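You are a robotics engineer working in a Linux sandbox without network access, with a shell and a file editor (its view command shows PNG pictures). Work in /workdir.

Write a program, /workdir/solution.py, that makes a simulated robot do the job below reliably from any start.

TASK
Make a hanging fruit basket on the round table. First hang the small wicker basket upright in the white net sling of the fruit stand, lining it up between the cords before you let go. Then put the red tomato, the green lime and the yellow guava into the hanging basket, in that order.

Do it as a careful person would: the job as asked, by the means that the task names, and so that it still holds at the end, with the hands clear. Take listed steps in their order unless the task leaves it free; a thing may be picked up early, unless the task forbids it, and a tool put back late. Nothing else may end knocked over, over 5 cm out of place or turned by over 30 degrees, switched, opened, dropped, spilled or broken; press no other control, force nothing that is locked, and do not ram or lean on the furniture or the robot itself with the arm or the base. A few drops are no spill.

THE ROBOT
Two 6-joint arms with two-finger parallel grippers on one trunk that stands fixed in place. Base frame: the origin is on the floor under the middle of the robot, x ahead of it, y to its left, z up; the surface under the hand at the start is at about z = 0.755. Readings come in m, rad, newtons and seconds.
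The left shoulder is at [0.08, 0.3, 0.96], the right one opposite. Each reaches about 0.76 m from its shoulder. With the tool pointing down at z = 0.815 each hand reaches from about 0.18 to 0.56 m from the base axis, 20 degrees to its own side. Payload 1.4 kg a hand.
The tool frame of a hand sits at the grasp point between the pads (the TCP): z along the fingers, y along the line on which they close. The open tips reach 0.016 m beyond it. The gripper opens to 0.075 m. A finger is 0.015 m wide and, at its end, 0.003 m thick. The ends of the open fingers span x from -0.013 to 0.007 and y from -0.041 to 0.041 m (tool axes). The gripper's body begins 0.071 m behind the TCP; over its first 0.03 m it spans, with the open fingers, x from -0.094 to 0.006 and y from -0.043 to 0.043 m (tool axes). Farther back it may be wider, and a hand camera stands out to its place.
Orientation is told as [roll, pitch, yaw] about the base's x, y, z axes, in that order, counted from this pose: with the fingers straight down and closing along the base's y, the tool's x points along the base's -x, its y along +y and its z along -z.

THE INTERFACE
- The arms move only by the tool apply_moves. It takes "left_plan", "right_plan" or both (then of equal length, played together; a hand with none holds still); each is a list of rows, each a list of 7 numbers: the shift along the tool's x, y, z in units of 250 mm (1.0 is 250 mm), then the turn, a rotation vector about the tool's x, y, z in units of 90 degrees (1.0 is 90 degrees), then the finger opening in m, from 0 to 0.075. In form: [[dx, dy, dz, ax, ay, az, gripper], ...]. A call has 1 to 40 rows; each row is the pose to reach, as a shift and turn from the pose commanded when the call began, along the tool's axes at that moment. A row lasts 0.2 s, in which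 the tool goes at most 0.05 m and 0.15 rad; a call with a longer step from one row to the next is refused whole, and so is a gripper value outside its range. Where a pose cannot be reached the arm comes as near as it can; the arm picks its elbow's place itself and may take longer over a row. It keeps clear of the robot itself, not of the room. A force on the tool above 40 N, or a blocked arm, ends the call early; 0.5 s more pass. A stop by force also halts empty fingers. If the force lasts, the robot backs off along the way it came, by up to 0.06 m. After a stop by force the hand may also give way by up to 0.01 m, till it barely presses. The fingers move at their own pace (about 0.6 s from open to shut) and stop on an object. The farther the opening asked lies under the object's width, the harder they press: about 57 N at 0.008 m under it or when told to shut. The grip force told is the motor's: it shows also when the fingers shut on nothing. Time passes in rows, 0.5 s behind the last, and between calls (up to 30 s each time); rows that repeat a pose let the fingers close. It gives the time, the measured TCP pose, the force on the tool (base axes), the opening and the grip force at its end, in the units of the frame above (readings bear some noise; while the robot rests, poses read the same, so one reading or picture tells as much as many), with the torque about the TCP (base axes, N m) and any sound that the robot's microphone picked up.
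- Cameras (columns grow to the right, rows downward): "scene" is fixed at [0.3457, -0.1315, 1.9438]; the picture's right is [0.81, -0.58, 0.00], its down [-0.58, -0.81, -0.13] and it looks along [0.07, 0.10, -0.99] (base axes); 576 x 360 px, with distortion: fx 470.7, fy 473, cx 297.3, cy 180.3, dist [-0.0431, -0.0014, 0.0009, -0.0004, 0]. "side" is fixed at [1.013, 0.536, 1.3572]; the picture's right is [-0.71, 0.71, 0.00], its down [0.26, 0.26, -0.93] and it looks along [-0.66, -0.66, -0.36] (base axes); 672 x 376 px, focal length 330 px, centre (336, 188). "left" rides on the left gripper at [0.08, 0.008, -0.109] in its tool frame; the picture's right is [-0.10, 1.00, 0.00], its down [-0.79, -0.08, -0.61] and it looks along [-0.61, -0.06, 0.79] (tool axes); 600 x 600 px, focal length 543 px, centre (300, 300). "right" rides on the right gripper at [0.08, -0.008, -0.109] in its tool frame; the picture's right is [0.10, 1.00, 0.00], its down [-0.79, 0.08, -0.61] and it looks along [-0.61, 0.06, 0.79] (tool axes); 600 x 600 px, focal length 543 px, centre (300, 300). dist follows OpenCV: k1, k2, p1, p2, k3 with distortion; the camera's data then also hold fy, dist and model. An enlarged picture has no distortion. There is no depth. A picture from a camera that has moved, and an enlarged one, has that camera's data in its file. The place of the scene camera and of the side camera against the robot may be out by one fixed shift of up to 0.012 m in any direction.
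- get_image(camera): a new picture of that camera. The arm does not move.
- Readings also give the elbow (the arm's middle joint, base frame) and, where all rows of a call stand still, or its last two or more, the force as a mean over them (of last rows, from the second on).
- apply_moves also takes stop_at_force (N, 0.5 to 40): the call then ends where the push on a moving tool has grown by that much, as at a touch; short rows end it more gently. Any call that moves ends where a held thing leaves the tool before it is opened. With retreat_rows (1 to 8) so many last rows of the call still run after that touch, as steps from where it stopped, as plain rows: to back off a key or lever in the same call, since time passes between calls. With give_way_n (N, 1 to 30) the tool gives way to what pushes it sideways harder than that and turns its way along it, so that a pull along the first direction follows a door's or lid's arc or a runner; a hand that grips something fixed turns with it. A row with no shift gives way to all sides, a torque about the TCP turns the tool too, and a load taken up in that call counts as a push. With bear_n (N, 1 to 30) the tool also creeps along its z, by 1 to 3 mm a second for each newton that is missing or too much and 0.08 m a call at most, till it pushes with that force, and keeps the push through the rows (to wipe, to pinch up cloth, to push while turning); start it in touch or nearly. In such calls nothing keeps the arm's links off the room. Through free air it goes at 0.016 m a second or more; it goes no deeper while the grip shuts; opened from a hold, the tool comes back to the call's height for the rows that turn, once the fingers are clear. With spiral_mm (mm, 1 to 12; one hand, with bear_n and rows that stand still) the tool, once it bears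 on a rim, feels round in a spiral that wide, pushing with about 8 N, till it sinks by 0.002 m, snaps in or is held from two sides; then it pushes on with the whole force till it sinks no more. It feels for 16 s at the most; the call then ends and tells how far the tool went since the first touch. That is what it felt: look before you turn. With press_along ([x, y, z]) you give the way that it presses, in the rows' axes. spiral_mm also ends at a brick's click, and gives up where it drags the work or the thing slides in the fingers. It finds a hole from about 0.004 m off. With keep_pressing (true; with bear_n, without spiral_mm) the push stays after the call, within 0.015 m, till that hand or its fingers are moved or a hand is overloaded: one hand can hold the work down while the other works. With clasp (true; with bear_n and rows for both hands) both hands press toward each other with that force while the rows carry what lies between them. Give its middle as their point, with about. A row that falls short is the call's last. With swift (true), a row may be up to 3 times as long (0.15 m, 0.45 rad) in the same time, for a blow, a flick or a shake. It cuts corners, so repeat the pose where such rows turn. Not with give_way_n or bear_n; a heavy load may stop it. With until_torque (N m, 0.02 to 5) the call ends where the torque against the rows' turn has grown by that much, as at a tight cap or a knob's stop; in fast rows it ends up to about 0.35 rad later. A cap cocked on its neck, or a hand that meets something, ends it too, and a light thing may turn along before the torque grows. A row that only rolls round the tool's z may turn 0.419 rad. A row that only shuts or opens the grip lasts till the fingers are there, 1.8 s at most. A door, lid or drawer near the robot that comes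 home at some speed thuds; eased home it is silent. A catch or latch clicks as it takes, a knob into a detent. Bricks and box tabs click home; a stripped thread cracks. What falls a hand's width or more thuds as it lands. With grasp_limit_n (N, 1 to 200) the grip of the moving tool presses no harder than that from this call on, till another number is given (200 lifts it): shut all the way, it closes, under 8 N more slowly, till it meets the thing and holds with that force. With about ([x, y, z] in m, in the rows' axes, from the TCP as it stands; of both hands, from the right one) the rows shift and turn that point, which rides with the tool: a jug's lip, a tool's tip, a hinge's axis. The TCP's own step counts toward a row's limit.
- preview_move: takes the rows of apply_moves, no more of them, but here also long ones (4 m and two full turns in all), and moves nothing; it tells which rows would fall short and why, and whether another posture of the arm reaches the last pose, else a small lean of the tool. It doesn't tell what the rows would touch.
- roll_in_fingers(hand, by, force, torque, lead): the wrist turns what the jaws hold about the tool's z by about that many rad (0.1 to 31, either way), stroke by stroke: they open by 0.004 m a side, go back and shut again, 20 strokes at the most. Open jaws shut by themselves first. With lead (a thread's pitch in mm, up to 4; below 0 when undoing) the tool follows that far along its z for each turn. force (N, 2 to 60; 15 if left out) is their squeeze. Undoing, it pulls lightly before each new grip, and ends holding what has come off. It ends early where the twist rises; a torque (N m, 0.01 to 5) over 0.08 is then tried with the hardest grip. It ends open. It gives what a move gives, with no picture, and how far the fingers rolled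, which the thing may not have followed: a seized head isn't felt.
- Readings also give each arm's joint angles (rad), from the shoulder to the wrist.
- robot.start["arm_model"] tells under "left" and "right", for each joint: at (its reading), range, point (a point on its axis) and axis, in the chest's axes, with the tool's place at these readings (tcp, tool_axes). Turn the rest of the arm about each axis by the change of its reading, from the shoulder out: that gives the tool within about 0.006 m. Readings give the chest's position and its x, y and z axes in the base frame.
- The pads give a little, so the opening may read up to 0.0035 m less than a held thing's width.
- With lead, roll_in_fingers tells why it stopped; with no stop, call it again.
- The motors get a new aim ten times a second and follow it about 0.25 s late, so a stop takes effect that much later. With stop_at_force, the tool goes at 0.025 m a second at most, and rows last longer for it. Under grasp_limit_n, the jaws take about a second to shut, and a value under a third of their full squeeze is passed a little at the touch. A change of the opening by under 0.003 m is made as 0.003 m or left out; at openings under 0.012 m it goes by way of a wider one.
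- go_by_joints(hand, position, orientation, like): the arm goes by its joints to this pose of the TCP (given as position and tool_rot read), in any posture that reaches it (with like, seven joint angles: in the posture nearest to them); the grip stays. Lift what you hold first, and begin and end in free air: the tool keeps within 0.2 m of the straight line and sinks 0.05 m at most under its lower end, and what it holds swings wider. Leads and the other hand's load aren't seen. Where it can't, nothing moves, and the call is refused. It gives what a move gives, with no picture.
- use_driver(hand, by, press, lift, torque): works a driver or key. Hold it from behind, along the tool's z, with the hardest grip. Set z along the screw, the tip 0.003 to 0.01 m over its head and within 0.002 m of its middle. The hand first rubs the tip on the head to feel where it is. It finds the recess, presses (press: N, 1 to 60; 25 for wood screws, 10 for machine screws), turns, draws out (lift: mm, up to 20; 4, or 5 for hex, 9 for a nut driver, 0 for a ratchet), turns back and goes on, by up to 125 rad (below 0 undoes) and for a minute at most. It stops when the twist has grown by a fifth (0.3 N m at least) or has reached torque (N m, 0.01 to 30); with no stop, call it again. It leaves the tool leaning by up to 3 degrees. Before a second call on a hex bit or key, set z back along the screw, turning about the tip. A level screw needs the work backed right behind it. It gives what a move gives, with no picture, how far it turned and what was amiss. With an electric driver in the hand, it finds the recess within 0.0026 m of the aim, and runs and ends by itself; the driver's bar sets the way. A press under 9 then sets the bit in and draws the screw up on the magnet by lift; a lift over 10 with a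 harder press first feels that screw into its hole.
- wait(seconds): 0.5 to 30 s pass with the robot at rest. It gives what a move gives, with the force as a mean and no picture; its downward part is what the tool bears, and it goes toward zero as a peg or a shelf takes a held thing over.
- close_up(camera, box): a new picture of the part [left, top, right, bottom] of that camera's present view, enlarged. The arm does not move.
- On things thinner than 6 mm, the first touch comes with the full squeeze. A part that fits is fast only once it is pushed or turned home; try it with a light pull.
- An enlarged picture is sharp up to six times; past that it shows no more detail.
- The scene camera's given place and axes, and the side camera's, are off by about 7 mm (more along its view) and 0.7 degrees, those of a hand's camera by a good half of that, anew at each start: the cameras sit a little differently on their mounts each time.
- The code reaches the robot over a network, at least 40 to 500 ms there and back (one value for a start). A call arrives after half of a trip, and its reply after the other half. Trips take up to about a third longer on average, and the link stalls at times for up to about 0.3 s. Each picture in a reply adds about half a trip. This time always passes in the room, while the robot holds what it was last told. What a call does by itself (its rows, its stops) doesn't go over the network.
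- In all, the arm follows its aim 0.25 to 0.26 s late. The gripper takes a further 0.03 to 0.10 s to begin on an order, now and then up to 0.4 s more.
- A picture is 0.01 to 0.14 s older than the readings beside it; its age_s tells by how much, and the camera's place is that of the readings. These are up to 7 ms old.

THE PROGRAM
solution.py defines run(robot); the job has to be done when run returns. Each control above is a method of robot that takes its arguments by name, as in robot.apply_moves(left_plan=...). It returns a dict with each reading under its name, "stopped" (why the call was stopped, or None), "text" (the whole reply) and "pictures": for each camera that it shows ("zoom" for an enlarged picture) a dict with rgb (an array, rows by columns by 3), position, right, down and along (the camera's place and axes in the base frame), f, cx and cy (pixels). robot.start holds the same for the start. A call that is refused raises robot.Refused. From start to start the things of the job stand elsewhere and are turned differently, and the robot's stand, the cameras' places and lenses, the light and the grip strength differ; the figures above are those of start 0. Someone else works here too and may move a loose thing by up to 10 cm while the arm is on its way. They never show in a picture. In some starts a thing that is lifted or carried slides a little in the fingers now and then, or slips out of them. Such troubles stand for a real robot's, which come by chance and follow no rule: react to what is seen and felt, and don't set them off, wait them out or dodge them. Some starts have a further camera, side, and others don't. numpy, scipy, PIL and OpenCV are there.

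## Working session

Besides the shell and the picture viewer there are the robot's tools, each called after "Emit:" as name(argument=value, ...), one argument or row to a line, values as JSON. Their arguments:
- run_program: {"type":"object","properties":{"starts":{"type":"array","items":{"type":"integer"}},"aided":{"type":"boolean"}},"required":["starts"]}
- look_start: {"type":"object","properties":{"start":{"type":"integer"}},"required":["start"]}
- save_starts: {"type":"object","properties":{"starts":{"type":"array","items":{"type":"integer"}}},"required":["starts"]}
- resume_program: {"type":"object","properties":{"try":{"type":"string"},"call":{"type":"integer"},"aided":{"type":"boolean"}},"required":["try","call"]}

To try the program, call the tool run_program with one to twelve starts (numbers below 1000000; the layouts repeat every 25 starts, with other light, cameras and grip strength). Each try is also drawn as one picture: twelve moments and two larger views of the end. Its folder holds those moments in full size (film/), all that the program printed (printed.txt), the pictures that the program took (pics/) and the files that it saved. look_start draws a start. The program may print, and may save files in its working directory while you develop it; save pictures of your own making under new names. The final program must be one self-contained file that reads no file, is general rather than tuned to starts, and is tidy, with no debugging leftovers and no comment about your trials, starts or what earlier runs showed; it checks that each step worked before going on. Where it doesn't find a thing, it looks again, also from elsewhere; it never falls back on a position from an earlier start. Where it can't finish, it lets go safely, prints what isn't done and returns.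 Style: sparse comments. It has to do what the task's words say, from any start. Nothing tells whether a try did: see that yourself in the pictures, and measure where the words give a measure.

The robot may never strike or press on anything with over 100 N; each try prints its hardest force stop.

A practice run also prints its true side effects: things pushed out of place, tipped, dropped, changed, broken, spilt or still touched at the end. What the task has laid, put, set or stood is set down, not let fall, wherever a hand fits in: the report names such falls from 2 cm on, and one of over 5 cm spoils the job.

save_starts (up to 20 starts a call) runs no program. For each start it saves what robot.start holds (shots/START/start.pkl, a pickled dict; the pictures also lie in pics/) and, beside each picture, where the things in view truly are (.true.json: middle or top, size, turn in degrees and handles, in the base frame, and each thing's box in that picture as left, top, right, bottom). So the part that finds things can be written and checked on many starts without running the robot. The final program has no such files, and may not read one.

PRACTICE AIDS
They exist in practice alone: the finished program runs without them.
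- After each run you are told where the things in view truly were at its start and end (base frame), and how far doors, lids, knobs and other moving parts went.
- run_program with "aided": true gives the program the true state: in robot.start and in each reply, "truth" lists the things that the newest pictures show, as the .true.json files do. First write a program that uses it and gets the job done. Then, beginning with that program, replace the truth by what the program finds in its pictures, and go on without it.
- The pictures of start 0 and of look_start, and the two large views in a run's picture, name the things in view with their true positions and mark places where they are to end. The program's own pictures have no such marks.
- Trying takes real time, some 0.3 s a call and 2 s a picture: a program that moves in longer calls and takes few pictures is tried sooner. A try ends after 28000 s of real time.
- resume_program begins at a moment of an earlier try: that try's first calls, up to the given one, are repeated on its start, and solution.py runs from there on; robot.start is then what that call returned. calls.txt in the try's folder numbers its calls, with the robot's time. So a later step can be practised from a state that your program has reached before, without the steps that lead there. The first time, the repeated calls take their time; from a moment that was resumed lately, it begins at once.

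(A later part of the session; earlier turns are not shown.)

View /tmp/m.png

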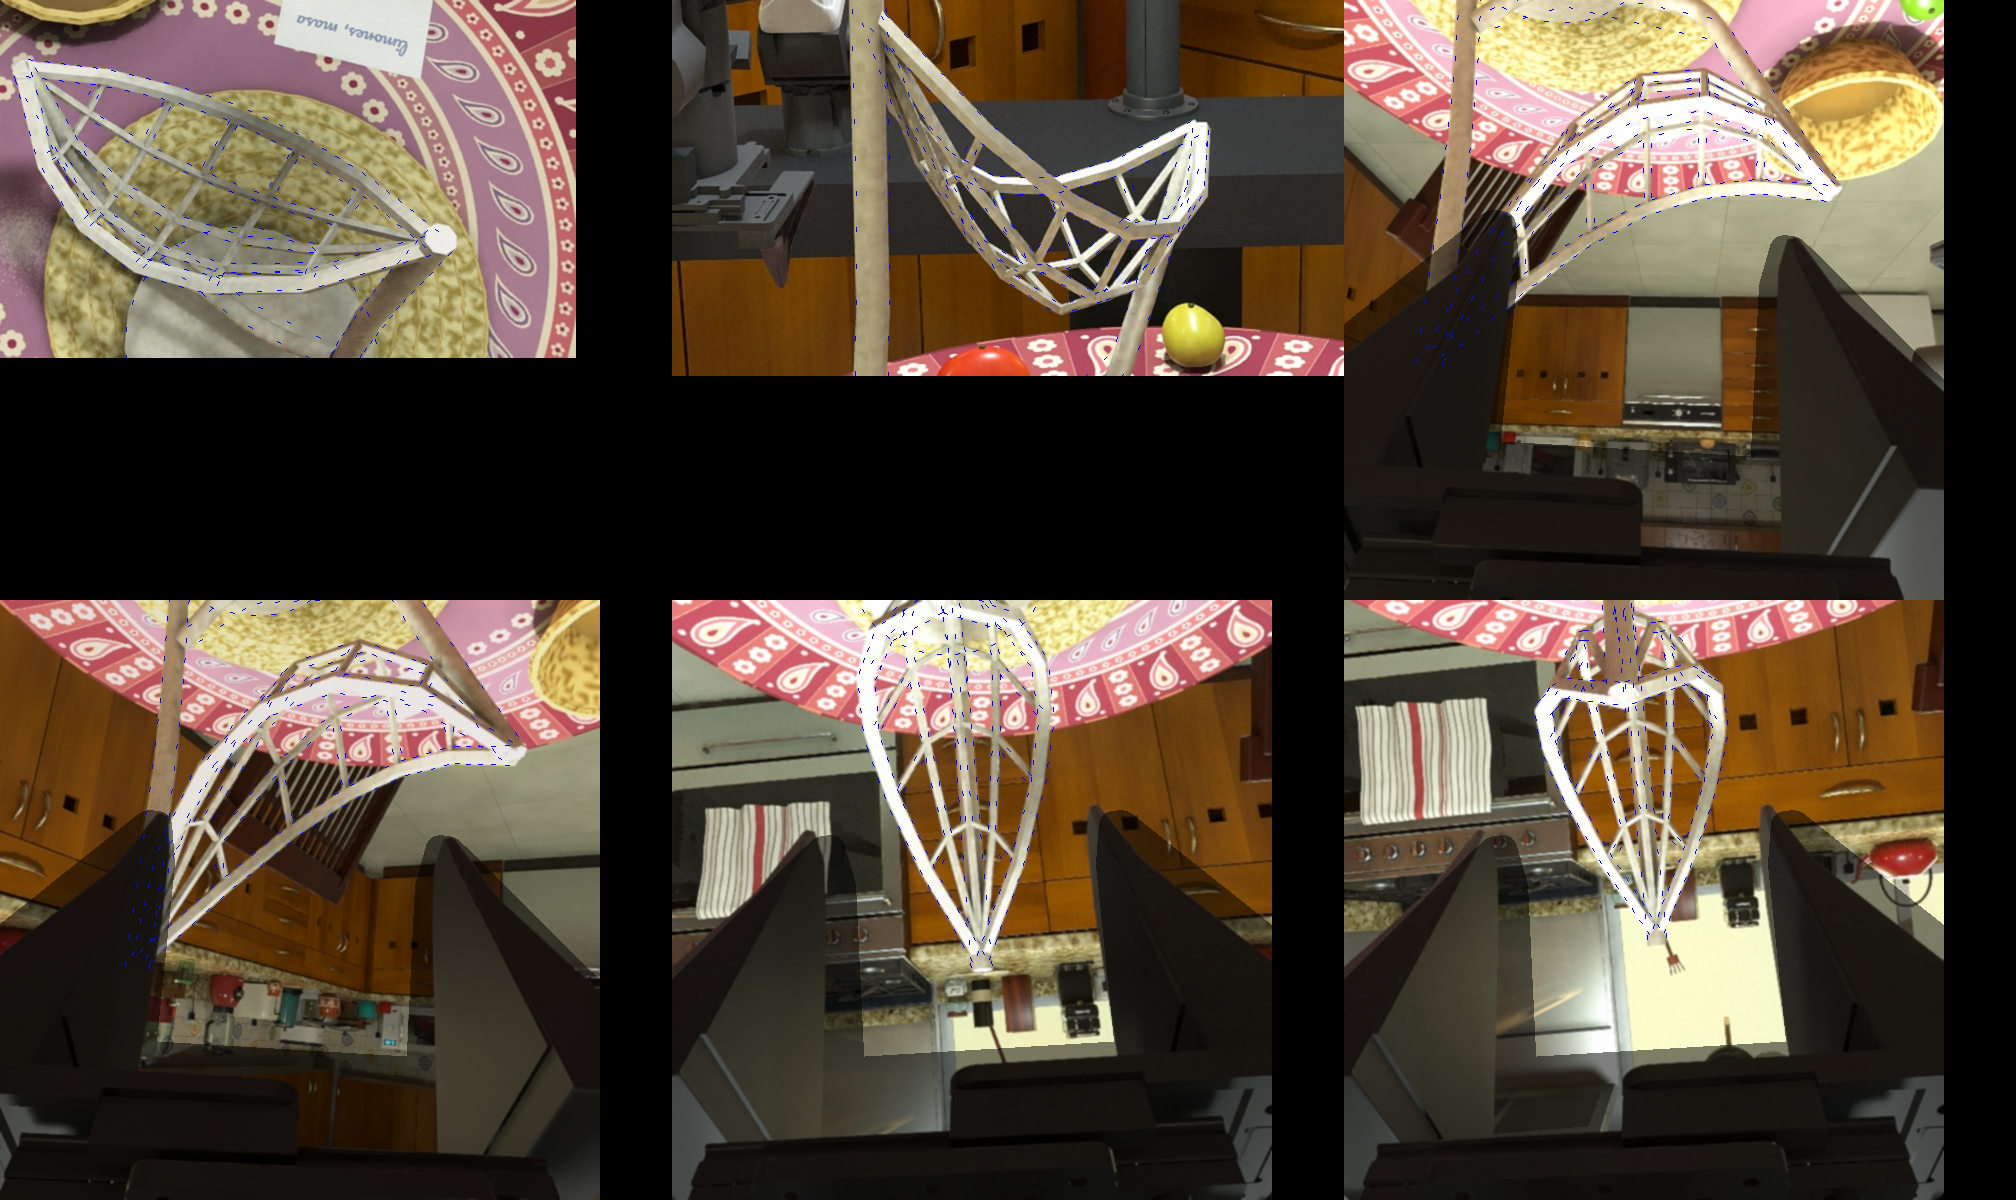

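```bash
cd /workdir; ls; cat src/p1_geom.py
```

```text
dev.py
fit2.py
fit3.py
fit4.py
fitmodel.py
mont.py
pics
runs
shots
solution.py
src
start0
tbl.py
"""Hangs the wicker basket in the stand's sling, then puts the tomato, lime and guava into it."""
import itertools

import cv2
import numpy as np
from scipy.spatial import cKDTree
from scipy.spatial.transform import Rotation

UP = np.array([0.0, 0.0, 1.0])
DOWNWARD = np.diag([-1.0, 1.0, -1.0])
TABLE_Z = 0.755
SIDES = {"left": 1, "right": -1}
OPEN = 0.075
rad = np.radians
norm = np.linalg.norm
inv = np.linalg.inv


# ---------------------------------------------------------------- poses (4 x 4, or stacks of them)

def unit(v):
    return v / np.maximum(norm(v, axis=-1, keepdims=True), 1e-12)


def turn(vector):
    return Rotation.from_rotvec(vector).as_matrix()


def turn_of(R):
    return Rotation.from_matrix(R).as_rotvec()


def frame(R=np.eye(3), p=np.zeros(3)):
    R, p = np.asarray(R, float), np.asarray(p, float)
    T = np.zeros(np.broadcast_shapes(R.shape[:-2], p.shape[:-1]) + (4, 4))
    T[..., :3, :3], T[..., :3, 3], T[..., 3, 3] = R, p, 1
    return T


def apply(T, points):
    points = np.asarray(points, float)
    if points.ndim == 1:
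        return T[..., :3, :3] @ points + T[..., :3, 3]
    return points @ np.swapaxes(T[..., :3, :3], -1, -2) + T[..., None, :3, 3]


def shifted(T, by):
    return frame(T[..., :3, :3], T[..., :3, 3] + by)


def nudged(T, twist, pivot):
    """T turned about the pivot and shifted; twist is (shift, rotation vector)."""
    R = turn(twist[3:])
    return frame(R, pivot - R @ pivot + twist[:3]) @ T


def upright(p, yaw):
    return frame(turn(np.multiply.outer(yaw, UP)), p)


def yaw_of(T):
    return np.arctan2(T[1, 0], T[0, 0])


def tilt_of(T):
    return np.arccos(np.clip(T[2, 2], -1, 1))


def aim(heading, pitch, roll=0.0):
    """Tool axes: leaning forward by pitch from straight down, toward the heading."""
    angles = np.stack(np.broadcast_arrays(heading, -np.asarray(pitch), -np.asarray(roll)), -1)
    return Rotation.from_euler("ZYZ", angles).as_matrix() @ DOWNWARD


def line(A, B, step, step_turn):
    """Poses from A (left out) to B in equal steps."""
    d, w = B[:3, 3] - A[:3, 3], turn_of(B[:3, :3] @ A[:3, :3].T)
    n = int(np.ceil(max(norm(d) / step, norm(w) / step_turn, 1)))
    k = np.arange(1, n + 1)[:, None] / n
    return frame(turn(k * w) @ A[:3, :3], A[:3, 3] + k * d)


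def grid(*axes):
    return [a.ravel() for a in np.meshgrid(*axes, indexing="ij")]


# ---------------------------------------------------------------- shapes of the things

def ring(rx, ry, z, n):
    t = np.arange(n) * 2 * np.pi / n
    return (np.c_[rx * np.cos(t), ry * np.sin(t), np.full(n, z)],
            unit(np.c_[-rx * np.sin(t), ry * np.cos(t), np.zeros(n)]))


def sling_cord(half_width, sag):
    t = np.linspace(0, 1, 7)
    belly = 4 * t * (1 - t)
    return np.c_[-0.032 + 0.234 * t, half_width * belly, 0.350 - 0.108 * t - sag * belly]


def stand_bars():
    """Points, directions and radii of the stand's cords and poles; x runs from post to tip."""
    net = np.array([sling_cord(w, s) for w, s in
                    ((-0.055, 0.074), (-0.0275, 0.119), (0, 0.134), (0.0275, 0.119), (0.055, 0.074))])
    parts = [(net[0], 0.0049, 0.012), (net[4], 0.0049, 0.012)]
    parts += [(cord[1:-1], 0.0026, 0.02) for cord in net[1:4]]
    parts += [(half[:, k], 0.0026, 0.02) for half in (net[:2], net[3:]) for k in range(1, 6)]
    parts += [([[-0.054, 0, 0.03], [-0.042, 0, 0.143], [-0.035, 0, 0.253], [-0.032, 0, 0.36]], 0.008, 0.018),
              ([[-0.037, 0, 0.1], [0.021, 0, 0.079], [0.134, 0, 0.115], net[0, 6]], 0.007, 0.018)]
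    rows = []
    for points, radius, step in parts:
        for a, b in itertools.pairwise(np.array(points, float)):
            n = max(1, round(norm(b - a) / step))
            rows += [[*(a + (b - a) * (k + 0.5) / n), *unit(b - a), radius] for k in range(n)]
    rows = np.array(rows)
    return rows[:, :3], rows[:, 3:6], rows[:, 6]


STAND_BARS = stand_bars()
STAND_Z = TABLE_Z + 0.004
BASE_RADIUS, BASE_HEIGHT = 0.085, 0.016
SEAT = np.array([0.112, 0.0, 0.229])

RIM_X, RIM_Y, RIM_Z, RIM_TUBE = 0.0837, 0.0795, 0.063, 0.0041
RIM_R, FOOT_R, FLOOR_R, FLOOR_Z = (RIM_X + RIM_Y) / 2, 0.061, 0.058, 0.004
WALL_LEAN = rad(19)

# Length and width.
FRUIT = {"tomato": (0.072, 0.047), "lime": (0.048, 0.0445), "guava": (0.052, 0.0455)}


def stand_outline(eye):
    points, directions = ring(BASE_RADIUS, BASE_RADIUS, BASE_HEIGHT, 28)
    return [np.concatenate(pair) for pair in zip(STAND_BARS, (points, directions, np.zeros(28)))]


def basket_outline(eye):
    """The rim, and what shows of floor, foot and wall to an eye given in the basket's frame."""
    def through_opening(points):
        at = points + (eye - points) * ((RIM_Z - points[:, 2]) / (eye[2] - points[:, 2]))[:, None]
        return np.hypot(at[:, 0], at[:, 1]) / RIM_R if eye[2] > RIM_Z else np.full(len(points), 9.0)

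    def facing(points):
        outward = np.cos(WALL_LEAN) * unit(points * [1, 1, 0]) - np.sin(WALL_LEAN) * UP
        return (outward * unit(eye - points)).sum(1)

    rim, floor, foot = ring(RIM_X, RIM_Y, RIM_Z, 56), ring(FLOOR_R, FLOOR_R, FLOOR_Z, 36), ring(FOOT_R, FOOT_R, 0, 36)
    shown = [(rim, (facing(rim[0]) > 0) | (eye[2] > RIM_Z), RIM_TUBE),
             (floor, through_opening(floor[0]) < 0.9, 0.0),
             (foot, (facing(foot[0]) > 0.1) & (through_opening(foot[0]) > 1.1), 0.0)]
    low, high = ring(FOOT_R, FOOT_R, 0, 180)[0], ring(RIM_X, RIM_Y, RIM_Z, 180)[0]
    front = facing(low) > 0
    for k in np.flatnonzero(front != np.roll(front, 1)):
        points = low[k] + np.outer(np.linspace(0.1, 0.8, 6), high[k] - low[k])
        shown.append(((points, np.tile(unit(high[k] - low[k]), (6, 1))), through_opening(points) > 1.1, 0.0))
    return [np.concatenate(part) for part in
            zip(*[(p[keep], d[keep], np.full(keep.sum(), r)) for (p, d), keep, r in shown])]


def finger(opening, sign, levels):
    """Corners of slices through one finger, in the tool frame."""
    inner = opening / 2
    return np.array([[x, sign * y, 0.016 - 0.074 * t]
                     for t in levels for x in (0.005, -0.008 - 0.077 * t)
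                     for y in (inner, inner + 0.003 + 0.027 * t)])
```

```bash
cd /workdir; cat src/p2_vision.py; cat dev.py; cat src/base0.py src/base1.py; cat src/e4.py
```

```text
# ---------------------------------------------------------------- pictures

class View:
    """One picture without distortion, with its camera's pose (axes: right, down, along)."""

    def __init__(self, picture):
        rgb = np.ascontiguousarray(picture["rgb"])
        self.f, self.centre = picture["f"], np.array([picture["cx"], picture["cy"]]) - 0.5
        if picture.get("dist") is not None:
            lens = np.array([[self.f, 0, self.centre[0]], [0, picture.get("fy", self.f), self.centre[1]], [0, 0, 1]])
            ideal = lens.copy()
            ideal[1, 1] = self.f
            rgb = cv2.undistort(rgb, lens, np.array(picture["dist"], float), None, ideal)
        self.rgb = cv2.GaussianBlur(rgb.astype(np.float32), (0, 0), 0.7)
        axes = np.array([picture["right"], picture["down"], picture["along"]], float).T
        self.pose = frame(turn(turn_of(axes)), picture["position"])
        self.free = np.ones(rgb.shape[:2], np.uint8)
        self.size = np.array(rgb.shape[1::-1])
        self._edges = {}

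    @property
    def eye(self):
        return self.pose[:3, 3]

    def project(self, points):
        local = (np.asarray(points) - self.eye) @ self.pose[:3, :3]
        depth = np.maximum(local[..., 2], 0.01)
        return self.centre + self.f * local[..., :2] / depth[..., None], depth

    def ray(self, pixel):
        flat = (np.asarray(pixel, float) - self.centre) / self.f
        return unit(np.concatenate([flat, np.ones_like(flat[..., :1])], -1) @ self.pose[:3, :3].T)

    def on_level(self, pixel, z):
        ray = self.ray(pixel)
        return self.eye + ray * ((z - self.eye[2]) / np.minimum(ray[..., 2], -1e-3))[..., None]

    def sample(self, image, pixels):
        flat = np.clip(pixels, -9, 9999).astype(np.float32).reshape(len(pixels), -1, 2)
        values = cv2.remap(image, flat[..., 0], flat[..., 1], cv2.INTER_LINEAR)
        return values.reshape(pixels.shape[:-1] + image.shape[2:])

    def shows(self, pixels):
        return (self.sample(self.free, pixels) > 0) & (pixels > 3).all(-1) & (pixels < self.size - 4).all(-1)

    def cover(self, points, grow):
        """Marks the part of the picture that a convex thing hides."""
        hull = cv2.convexHull(np.clip(self.project(points)[0], -4000, 4000).astype(np.int32))
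        cv2.fillConvexPoly(self.free, hull, 0)
        cv2.polylines(self.free, [hull], True, 0, 2 * grow)
        self._edges = {}

    def cover_gripper(self, tool, opening):
        for sign in (1, -1):
            self.cover(apply(tool, finger(opening, sign, (0, 1))), 12)
        self.cover(apply(tool, list(itertools.product((-0.094, 0.006), (-0.07, 0.07), (-0.056, -0.09)))), 12)

    def edges(self, blur):
        """For eight directions, how clearly an edge faces that way."""
        if not self._edges:
            gx, gy = (cv2.Sobel(self.rgb, -1, *order, scale=1 / 8) for order in ((1, 0), (0, 1)))
            x, y = np.meshgrid(np.arange(-5, 6), np.arange(-5, 6))
            maps = []
            for c, s in zip(np.cos(np.arange(8) * np.pi / 8), np.sin(np.arange(8) * np.pi / 8)):
                streak = np.exp(-(x * c + y * s) ** 2 / 0.7 - (y * c - x * s) ** 2 / 18)
                maps.append(norm(cv2.filter2D(gx * c + gy * s, -1, streak / streak.sum()), axis=2))
            maps = np.array(maps, np.float32)
            top = maps.max(0) + 1e-3
            maps = (maps / top) ** 6 * top / (top + 6)
            self._edges[0] = (maps - maps.mean(0)) * self.free
        if blur not in self._edges:
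            maps = np.array([cv2.GaussianBlur(m, (0, 0), blur) for m in self._edges[0]])
            maps[:, [0, -1]] = maps[:, :, [0, -1]] = 0
            self._edges[blur] = maps
        return self._edges[blur]


# ---------------------------------------------------------------- fitting an outline to pictures

class Outline:
    """A thing's outline as one view should show it, and how it moves with the thing's twist."""

    def __init__(self, view, shape, pose, pivot):
        points, directions, radii = shape(apply(inv(pose), view.eye))
        points, directions = apply(pose, points), directions @ pose[:3, :3].T
        self.view = view
        self.pixels, depth = view.project(points)
        self.along = unit(view.project(points + 1e-4 * directions)[0] - self.pixels)
        self.across = self.along[:, ::-1] * [-1, 1]
        self.half = radii * view.f / depth
        moves = [np.broadcast_to(e, points.shape) for e in np.eye(3)] + [np.cross(e, points - pivot) for e in np.eye(3)]
        self.motion = np.stack([(view.project(points + 1e-5 * m)[0] - self.pixels) / 1e-5 for m in moves], -1)
        self.slope = np.einsum("ni,nij->nj", self.across, self.motion)
        self.shown = view.shows(self.pixels)

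    def support(self, twists, blur):
        maps = self.view.edges(blur)
        width, height = self.view.size
        facing = np.round(np.arctan2(self.across[:, 1], self.across[:, 0]) * 8 / np.pi).astype(np.int32) % 8
        total = np.zeros(len(twists))
        for start in range(0, len(twists), 4000):
            chunk = twists[start:start + 4000].astype(np.float32)
            x, y = (chunk @ self.motion[:, k].T.astype(np.float32) for k in (0, 1))
            for sign in (1, -1):
                at = (self.pixels + sign * self.half[:, None] * self.across + 0.5).astype(np.float32)
                column = np.clip(x + at[:, 0], 0, width - 1).astype(np.int32)
                row = np.clip(y + at[:, 1], 0, height - 1).astype(np.int32)
                total[start:start + 4000] += maps.take((facing * height + row) * width + column).sum(1) / 2
        return total

    def match(self, window):
        """Offset of the best edge, or pair of edges for a cord, from each point; and its strength."""
        span = int(window + min(self.half.max(), 40) + 3)
        offsets = np.arange(-2 * span, 2 * span + 1) / 2
        strip = self.pixels[:, None] + self.across[:, None] * offsets[:, None]
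        colours = np.mean([self.view.sample(self.view.rgb, strip + k * self.along[:, None])
                           for k in (-3, -1.5, 0, 1.5, 3)], 0)
        rise = norm(np.gradient(colours, axis=1), axis=2) * 2
        near = cv2.dilate(rise, np.ones((1, 7), np.uint8))
        edge = (rise / (near + 1e-3)) ** 4 * rise / (rise + 6) * self.view.shows(strip)
        edge = cv2.GaussianBlur(edge, (7, 1), 1.2) * 1.2
        middle = np.flatnonzero(np.abs(offsets) <= window)
        gap = np.round(2 * np.minimum(self.half, 40)).astype(int)[:, None]
        first, second = (np.take_along_axis(edge, middle + sign * gap, 1) for sign in (-1, 1))
        score = 0.7 * np.sqrt(first * second) + 0.15 * (first + second)
        weight = (score * np.exp(-(offsets[middle] / window) ** 2)) ** 6 + 1e-12
        weight *= np.abs(np.arange(len(middle)) - weight.argmax(1)[:, None]) <= 3
        weight /= weight.sum(1, keepdims=True)
        return weight @ offsets[middle], (weight * score).sum(1) * self.shown


def doubt(pivot, shift, twist, about=None):
    """Covariance of a twist about the pivot, for errors in place and in turn about another point."""
    lever = np.zeros(3) if about is None else pivot - about
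    mix = np.eye(6)
    mix[:3, 3:] = np.cross(np.eye(3), lever).T
    return mix @ np.diag(np.r_[np.ones(3) * shift, np.ones(3) * twist] ** 2) @ mix.T


def polish(views, shape, guess, pivot, spread, twist):
    stiff = inv(spread)
    for window in (7, 6, 5, 4, 3, 3, 3):
        pose = nudged(guess, twist, pivot)
        outlines = [Outline(view, shape, pose, pivot + twist[:3]) for view in views]
        offset, strength = map(np.concatenate, zip(*[o.match(window) for o in outlines]))
        slope = np.concatenate([o.slope for o in outlines])
        step = np.zeros(6)
        for _ in range(4):
            weight = 0.5 * strength ** 2 / (1 + ((offset - slope @ step) / (window / 3)) ** 2) ** 2
            step = np.linalg.solve(stiff + (slope.T * weight) @ slope, (slope.T * weight) @ offset - stiff @ twist)
        twist = twist + step
    hit = strength * np.exp(-((offset - slope @ step) / 1.5) ** 2)
    shown = sum(o.shown.sum() for o in outlines)
    return twist, hit.sum() - 0.15 * shown - 0.5 * twist @ stiff @ twist, hit.sum() / max(shown, 30)


def fit(views, shape, guess, pivot, spread, samples=20000):
    """The pose near the guess whose outline lies best on the pictures' edges, and how well (0 to 1)."""
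    random = np.random.default_rng(0)
    outlines = [Outline(view, shape, guess, pivot) for view in views]
    slope = np.concatenate([o.slope[o.shown] for o in outlines])
    if len(slope) < 20:
        return guess, 0.0
    stiff, pixel = inv(spread), slope.T @ slope / len(slope)
    twists = random.standard_normal((samples, 6)) @ np.linalg.cholesky(spread).T * 1.2
    for blur, keep in ((4, 200), (3, 150), (2, 100), (1.5, 0)):
        score = sum(o.support(twists, blur) for o in outlines)
        score -= 0.15 * np.einsum("ni,ij,nj->n", twists, stiff, twists)
        twists = twists[np.argsort(-score)]
        if keep:
            jitter = np.linalg.cholesky(inv(4 * stiff + pixel * 3 / blur ** 2))
            twists = np.repeat(twists[:keep], 25, 0) + random.standard_normal((25 * keep, 6)) @ jitter.T
    results = []
    for _ in range(4):
        if len(twists):
            results.append(polish(views, shape, guess, pivot, spread, twists[0]))
            apart = twists - twists[0]
            twists = twists[np.einsum("ni,ij,nj->n", apart, pixel, apart) > 9]
    twist, _, quality = max(results, key=lambda result: result[1])
    return nudged(guess, twist, pivot), quality
import numpy as np, cv2, json, pickle, glob, os, time, sys
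from PIL import Image
for _f in sorted(glob.glob('src/p[0-9]*.py')): exec(compile(open(_f).read(),_f,'exec'))
np.set_printoptions(suppress=True,linewidth=200,precision=4)
def loadpic(f):
    f=f[:-4] if f.endswith('.png') else f
    p=json.load(open(f+'.json')); p={k:(np.array(v) if isinstance(v,list) else v) for k,v in p.items()}
    p['rgb']=np.array(Image.open(f+'.png').convert('RGB')); return p
U=np.array([-1,1,0])/2**.5; V=np.array([-1,-1,0])/2**.5
def shot_truth(s):
    T={}
    for f in glob.glob(f'shots/{s%25}/pics/*.true.json'):
        for t in json.load(open(f))['things']: T[t['name']]=t
    return T
def stand_origin(s):
    c=np.array(shot_truth(s)['macrame banana stand']['centre']); return c-0.062*U-[0,0,.18]
def true_stand(s): return upright(stand_origin(s),rad(135))
def mount(side):
    s=SIDES[side]; M=np.array([[-.1*s,.995,0],[-.786,-.079*s,-.613],[-.61,-.061*s,.79]]).T
    return frame(turn(turn_of(M)),[.08,.008*s,-.109])
def overlay(v,items,sc=1):
    im=np.clip(v.rgb,0,255).astype(np.uint8); im[v.free==0]//=2
    im=cv2.resize(im,None,fx=sc,fy=sc,interpolation=cv2.INTER_CUBIC)
    for shape,pose,col in items:
        o=Outline(v,shape,pose,pose[:3,3])
        for s in (1,-1):
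            uv=o.pixels+s*o.half[:,None]*o.across
            for a,b in zip((uv-2*o.along+.5)*sc-.5,(uv+2*o.along+.5)*sc-.5): cv2.line(im,tuple(np.clip(np.round(a),-999,9999).astype(int).tolist()),tuple(np.clip(np.round(b),-999,9999).astype(int).tolist()),col,1)
    return im
def sheet(ims,cols,sc=1,labels=None,out='/tmp/m.png'):
    ims=[cv2.resize(i,None,fx=sc,fy=sc,interpolation=cv2.INTER_AREA) for i in ims]
    h=max(i.shape[0] for i in ims); w=max(i.shape[1] for i in ims); W=np.zeros((h*((len(ims)+cols-1)//cols),w*cols,3),np.uint8)
    for k,i in enumerate(ims):
        i=i.copy()
        if labels: cv2.putText(i,str(labels[k]),(2,12),0,.42,(0,0,0),3); cv2.putText(i,str(labels[k]),(2,12),0,.42,(0,255,255),1)
        W[h*(k//cols):h*(k//cols)+i.shape[0],w*(k%cols):w*(k%cols)+i.shape[1]]=i
    Image.fromarray(W).save(out)
import numpy as np, cv2, pickle
from scipy.spatial.transform import Rotation as Rot, Slerp
R0=np.diag([-1.,1,-1]); UP=np.array([0,0,1.])
def unit(v):
    v=np.asarray(v,float); return v/np.linalg.norm(v,axis=-1,keepdims=True)
def rv(v): return Rot.from_rotvec(v).as_matrix()
def vec(R): return Rot.from_matrix(R).as_rotvec()
def rpy(a): return Rot.from_euler('xyz',a).as_matrix()@R0
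def aim(az,pitch,roll=0.):
    return rv([0,0,az])@rv([0,-pitch,0])@R0@rv([0,0,roll])
class Kin:
    def __init__(s,start,side):
        m=start['arm_model'][side]; s.side=side
        C=np.array(start['chest axes']).T; c=np.array(start['chest position'])
        k=[0,1,3,4,5,6]
        s.at=np.array(m['at'])[k]; s.lim=np.array(m['range'])[k]
        s.pt=np.array(m['point'])[k]@C.T+c; s.ax=unit(np.array(m['axis'])[k]@C.T)
        s.p0=C@np.array(m['tcp'])+c; s.R0=rv(vec(C@np.array(m['tool_axes']).T))
    def fk(s,q):
        R=np.eye(3); t=np.zeros(3); pts=[];axs=[]
        for i in range(6):
            pts.append(R@s.pt[i]+t); axs.append(R@s.ax[i])
            Q=cv2.Rodrigues(s.ax[i]*(q[i]-s.at[i]))[0]
            t=R@(s.pt[i]-Q@s.pt[i])+t; R=R@Q
        return R@s.p0+t,R@s.R0,np.array(pts),np.array(axs)
    def ik(s,p,R,q=None):
        q=(s.at if q is None else q).copy()
        for it in range(60):
            a,A,pts,axs=s.fk(q)
            e=np.r_[p-a,0.2*cv2.Rodrigues(R@A.T)[0].ravel()]
            if np.linalg.norm(e)<2e-4: break
            J=np.vstack([np.cross(axs,a-pts).T,0.2*axs.T])
            d=np.linalg.solve(J.T@J+1e-4*np.eye(6),J.T@e)
            q=np.clip(q+d*min(1,0.4/np.abs(d).max()),s.lim[:,0],s.lim[:,1])
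        return q,np.linalg.norm(e)
class Arm:
    def __init__(s,robot,side,log):
        s.robot=robot; s.side=side; s.kin=Kin(robot.start,side); s.log=log
        s.read(robot.start); s.cp,s.cR=s.p.copy(),s.R.copy(); s.grip=s.open
    def read(s,r):
        s.r=r; s.p=np.array(r[s.side+'_position']); s.R=rpy(r[s.side+'_tool_rot']); s.open=r[s.side+'_opening']
        s.q=np.array(r[s.side+'_joint angles'])[[0,1,3,4,5,6]]; s.F=np.array(r[s.side+'_wrist_force'])
    def rows(s,poses,grip=None,step=0.03,turn=0.12):
        if grip is not None: s.grip=grip
        out=[]; a,A=s.cp,s.cR
        for p,R in poses:
            p=np.asarray(p,float); w=vec(A.T@R)
            n=max(1,int(np.ceil(max(np.linalg.norm(p-a)/step,np.linalg.norm(w)/turn))))
            out+=[(a+(p-a)*k/n,A@rv(w*k/n)) for k in range(1,n+1)]
            a,A=p,R
        return out
    def go(s,poses,grip=None,step=0.03,turn=0.12,**kw):
        out=s.rows(poses,grip,step,turn)
        for i in range(0,len(out),40):
            part=out[i:i+40]
            plan=[[*(s.cR.T@(p-s.cp)/0.25),*(vec(s.cR.T@R)/(np.pi/2)),s.grip] for p,R in part]
            r=s.robot.apply_moves(**{s.side+'_plan':[[float(x) for x in w] for w in plan]},**kw)
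            s.cp,s.cR=part[-1]; s.read(r)
            s.log.append({k:v for k,v in r.items() if k!='pictures'}|{'side':s.side,'cp':s.cp,'cR':s.cR})
            print(s.side,'t',r['t'],'p',s.p,'err mm',np.round((s.p-s.cp)*1e3,1),'deg',np.round(np.degrees(vec(s.R@s.cR.T)),1),'open',s.open,'F',s.F,r['stopped'] or '')
            if r['stopped']: print(r['text']); return r
        return r
def truth(r,name):
    for t in r['truth']:
        if name in t['name']: return t
def ik(side,p,R):
    s=1 if side=='left' else -1
    x,y,z=R[...,0],R[...,1],R[...,2]
    W=p-0.1666*z-0.0435*x-np.array([0.06,0.3*s,0.96])
    az=np.arctan2(W[...,1],W[...,0]); er=np.stack([np.cos(az),np.sin(az),0*az],-1); et=np.cross(UP,er)
    zr,zt=(z*er).sum(-1),(z*et).sum(-1); wr=np.arctan2(zr,z[...,2])%(2*np.pi)
    r=np.hypot(W[...,0],W[...,1])-0.02-0.074*np.sin(wr); h=W[...,2]-0.074*np.cos(wr)
    d=np.hypot(r,h); L1,L2=0.264,0.2522
    bend=np.arccos(np.clip((d*d-L1*L1-L2*L2)/(2*L1*L2),-1,1))
    q2=np.arctan2(r,h)-np.arctan2(L2*np.sin(bend),L1+L2*np.cos(bend)); q4=bend+0.24
    a6=-np.cos(wr)[...,None]*er+np.sin(wr)[...,None]*UP
    roll=np.arctan2((y*a6).sum(-1),-(x*a6).sum(-1))
    q=np.stack([-s*az,q2,q4,wr-q2-q4,np.pi/2+s*np.arcsin(np.clip(zt,-1,1)),-s*roll],-1)
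    lo=np.array([-2.58,-1.53,.035,-1.535,.035,-2.06]); hi=np.array([3.02,2.06,3.05,1.535,3.1,2.06])
    return q,np.minimum(L1+L2-d,0.1*np.minimum(q-lo,hi-q).min(-1))
def wall_grip(al,phi,sg,depth=0.018,w=np.radians(19)):
    er=np.array([np.cos(al),np.sin(al),0]); et=np.cross(UP,er)
    n=np.cos(w)*er-np.sin(w)*UP; g=-np.sin(w)*er-np.cos(w)*UP
    z=np.cos(phi)*g+np.sin(phi)*et; y=sg*n
    return 0.0816*er+0.063*UP+depth*g,np.c_[np.cross(y,z),y,z]
def run(robot):
    log=[]
    L=Arm(robot,'left',log)
    sp=robot.start['pictures']['side']
    def shot():
        d=L.p+L.R@[-.02,0,-.11]-sp['position']; u=sp['cx']+sp['f']*(d@sp['right'])/(d@sp['along']); v=sp['cy']+sp['f']*(d@sp['down'])/(d@sp['along'])
        robot.close_up(camera='side',box=[int(u-85),int(v-85),int(u+85),int(v+85)])
    for R,g in ((aim(np.radians(-45),np.radians(50)),.05),(aim(np.radians(-45),np.radians(50),np.radians(-80)),.05),(aim(np.radians(-45),np.radians(50),np.radians(90)),.075)):
        L.go([([.52,.12,1.07],R)],grip=g); shot()
    pickle.dump(log,open('log.pkl','wb'))
```

```bash
cd /workdir; cat mont.py; ls runs runs/006_start0 runs/006_start0/pics | head -120; cat shots/0/pics/*scene.true.json | head -80
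```

```text
import sys
from PIL import Image, ImageDraw
# usage: mont.py cols scale files...
cols=int(sys.argv[1]); sc=float(sys.argv[2]); fs=sys.argv[3:]
ims=[Image.open(f).convert('RGB') for f in fs]
w=int(max(i.width for i in ims)*sc); h=int(max(i.height for i in ims)*sc)
W=Image.new('RGB',(w*cols,h*((len(ims)+cols-1)//cols)))
for k,(i,f) in enumerate(zip(ims,fs)):
    i=i.resize((int(i.width*sc),int(i.height*sc)),Image.LANCZOS)
    ImageDraw.Draw(i).text((2,2),'/'.join(f.split('/')[1:]).replace('pics/','').replace('.png',''),fill=(0,255,255))
    W.paste(i,(w*(k%cols),h*(k//cols)))
W.save('/tmp/m.png')
runs:
003_start0
004_start0
004_start15
004_start4
004_start8
005_start0
006_start0
007_start0
008_start0
009_start0

runs/006_start0:
calls.txt
film
film.png
log.pkl
pics
printed.txt
solution.py

runs/006_start0/pics:
000_left.json
000_left.png
000_right.json
000_right.png
000_scene.json
000_scene.png
000_side.json
000_side.png
004_left.json
004_left.png
006_left.json
006_left.png
007_scene.json
007_scene.png
009_left.json
009_left.png
011_left.json
011_left.png
012_scene.json
012_scene.png
013_zoom.json
013_zoom.png
017_right.json
017_right.png
018_left.json
018_left.png
019_scene.json
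019_scene.png
020_zoom.json
020_zoom.png
025_right.json
025_right.png
026_left.json
026_left.png
027_scene.json
027_scene.png
028_zoom.json
028_zoom.png
033_right.json
033_right.png
034_scene.json
034_scene.png
035_zoom.json
035_zoom.png
{"time_s": 0.0, "things": [{"name": "bread basket", "centre": [0.53, 0.17, 0.789], "size": [0.176, 0.167, 0.067], "yaw": -48.0, "tilt": 0, "foot_top_z": [0.755, 0.822], "box": [244, 60, 315, 132]}, {"name": "macrame banana stand", "centre": [0.543, -0.119, 0.939], "size": [0.294, 0.17, 0.36], "yaw": 135.0, "tilt": 0, "foot_top_z": [0.759, 1.119], "box": [296, 149, 434, 226]}, {"name": "plum tomato", "centre": [0.334, -0.116, 0.778], "size": [0.072, 0.048, 0.046], "yaw": 18.0, "tilt": 0, "foot_top_z": [0.755, 0.801], "box": [274, 224, 296, 250]}, {"name": "lime", "centre": [0.412, 0.096, 0.777], "size": [0.048, 0.045, 0.044], "yaw": 79.0, "tilt": 0, "foot_top_z": [0.755, 0.799], "box": [251, 141, 269, 160]}, {"name": "guava", "centre": [0.245, -0.028, 0.777], "size": [0.052, 0.046, 0.045], "yaw": -75.0, "tilt": 0, "foot_top_z": [0.755, 0.8], "box": [225, 221, 245, 239]}, {"name": "straw mat", "centre": [0.61, -0.128, 0.757], "size": [0.31, 0.31, 0.004], "yaw": 135.0, "tilt": 0, "foot_top_z": [0.755, 0.759], "box": [314, 117, 435, 239]}, {"name": "shopping note", "centre": [0.731, 0.066, 0.755], "corners": [[0.666, 0.058, 0.755], [0.766, 0.011, 0.756], [0.796, 0.075, 0.755], [0.696, 0.121, 0.755]], "top_z": 0.756, "own_corners": [[0.796, 0.075, 0.755], [0.696, 0.121, 0.755], [0.666, 0.058, 0.755], [0.766, 0.011, 0.756]], "lies_open": 1.0, "box": [344, 76, 382, 107]}]}
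```

View /workdir/start0/pics/000_side.png

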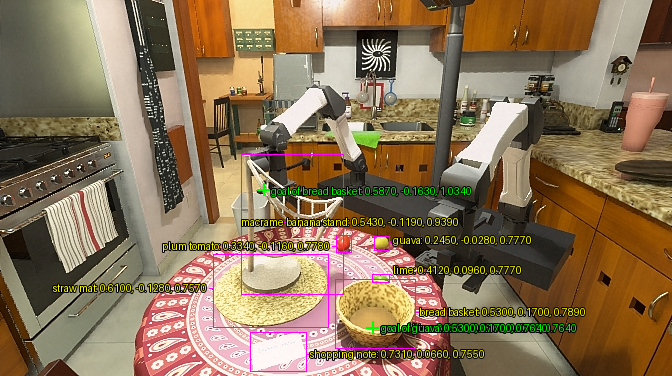

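View /workdir/start0/pics/000_scene.png

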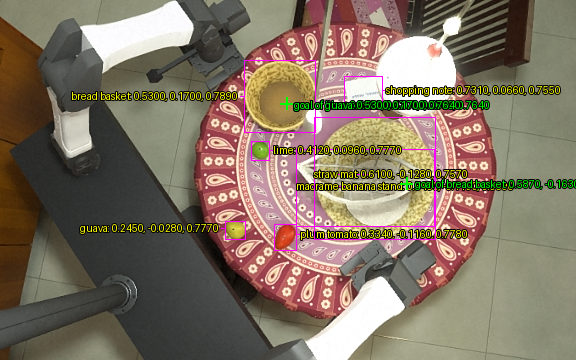

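```bash
cd /workdir; python mont.py 4 0.8 $(for i in 0 1 2 3 4 5 6 7 8 9 10 11 12 13 14 15; do ls shots/$i/pics/*scene.png; done)
```

```text
(no output)
```

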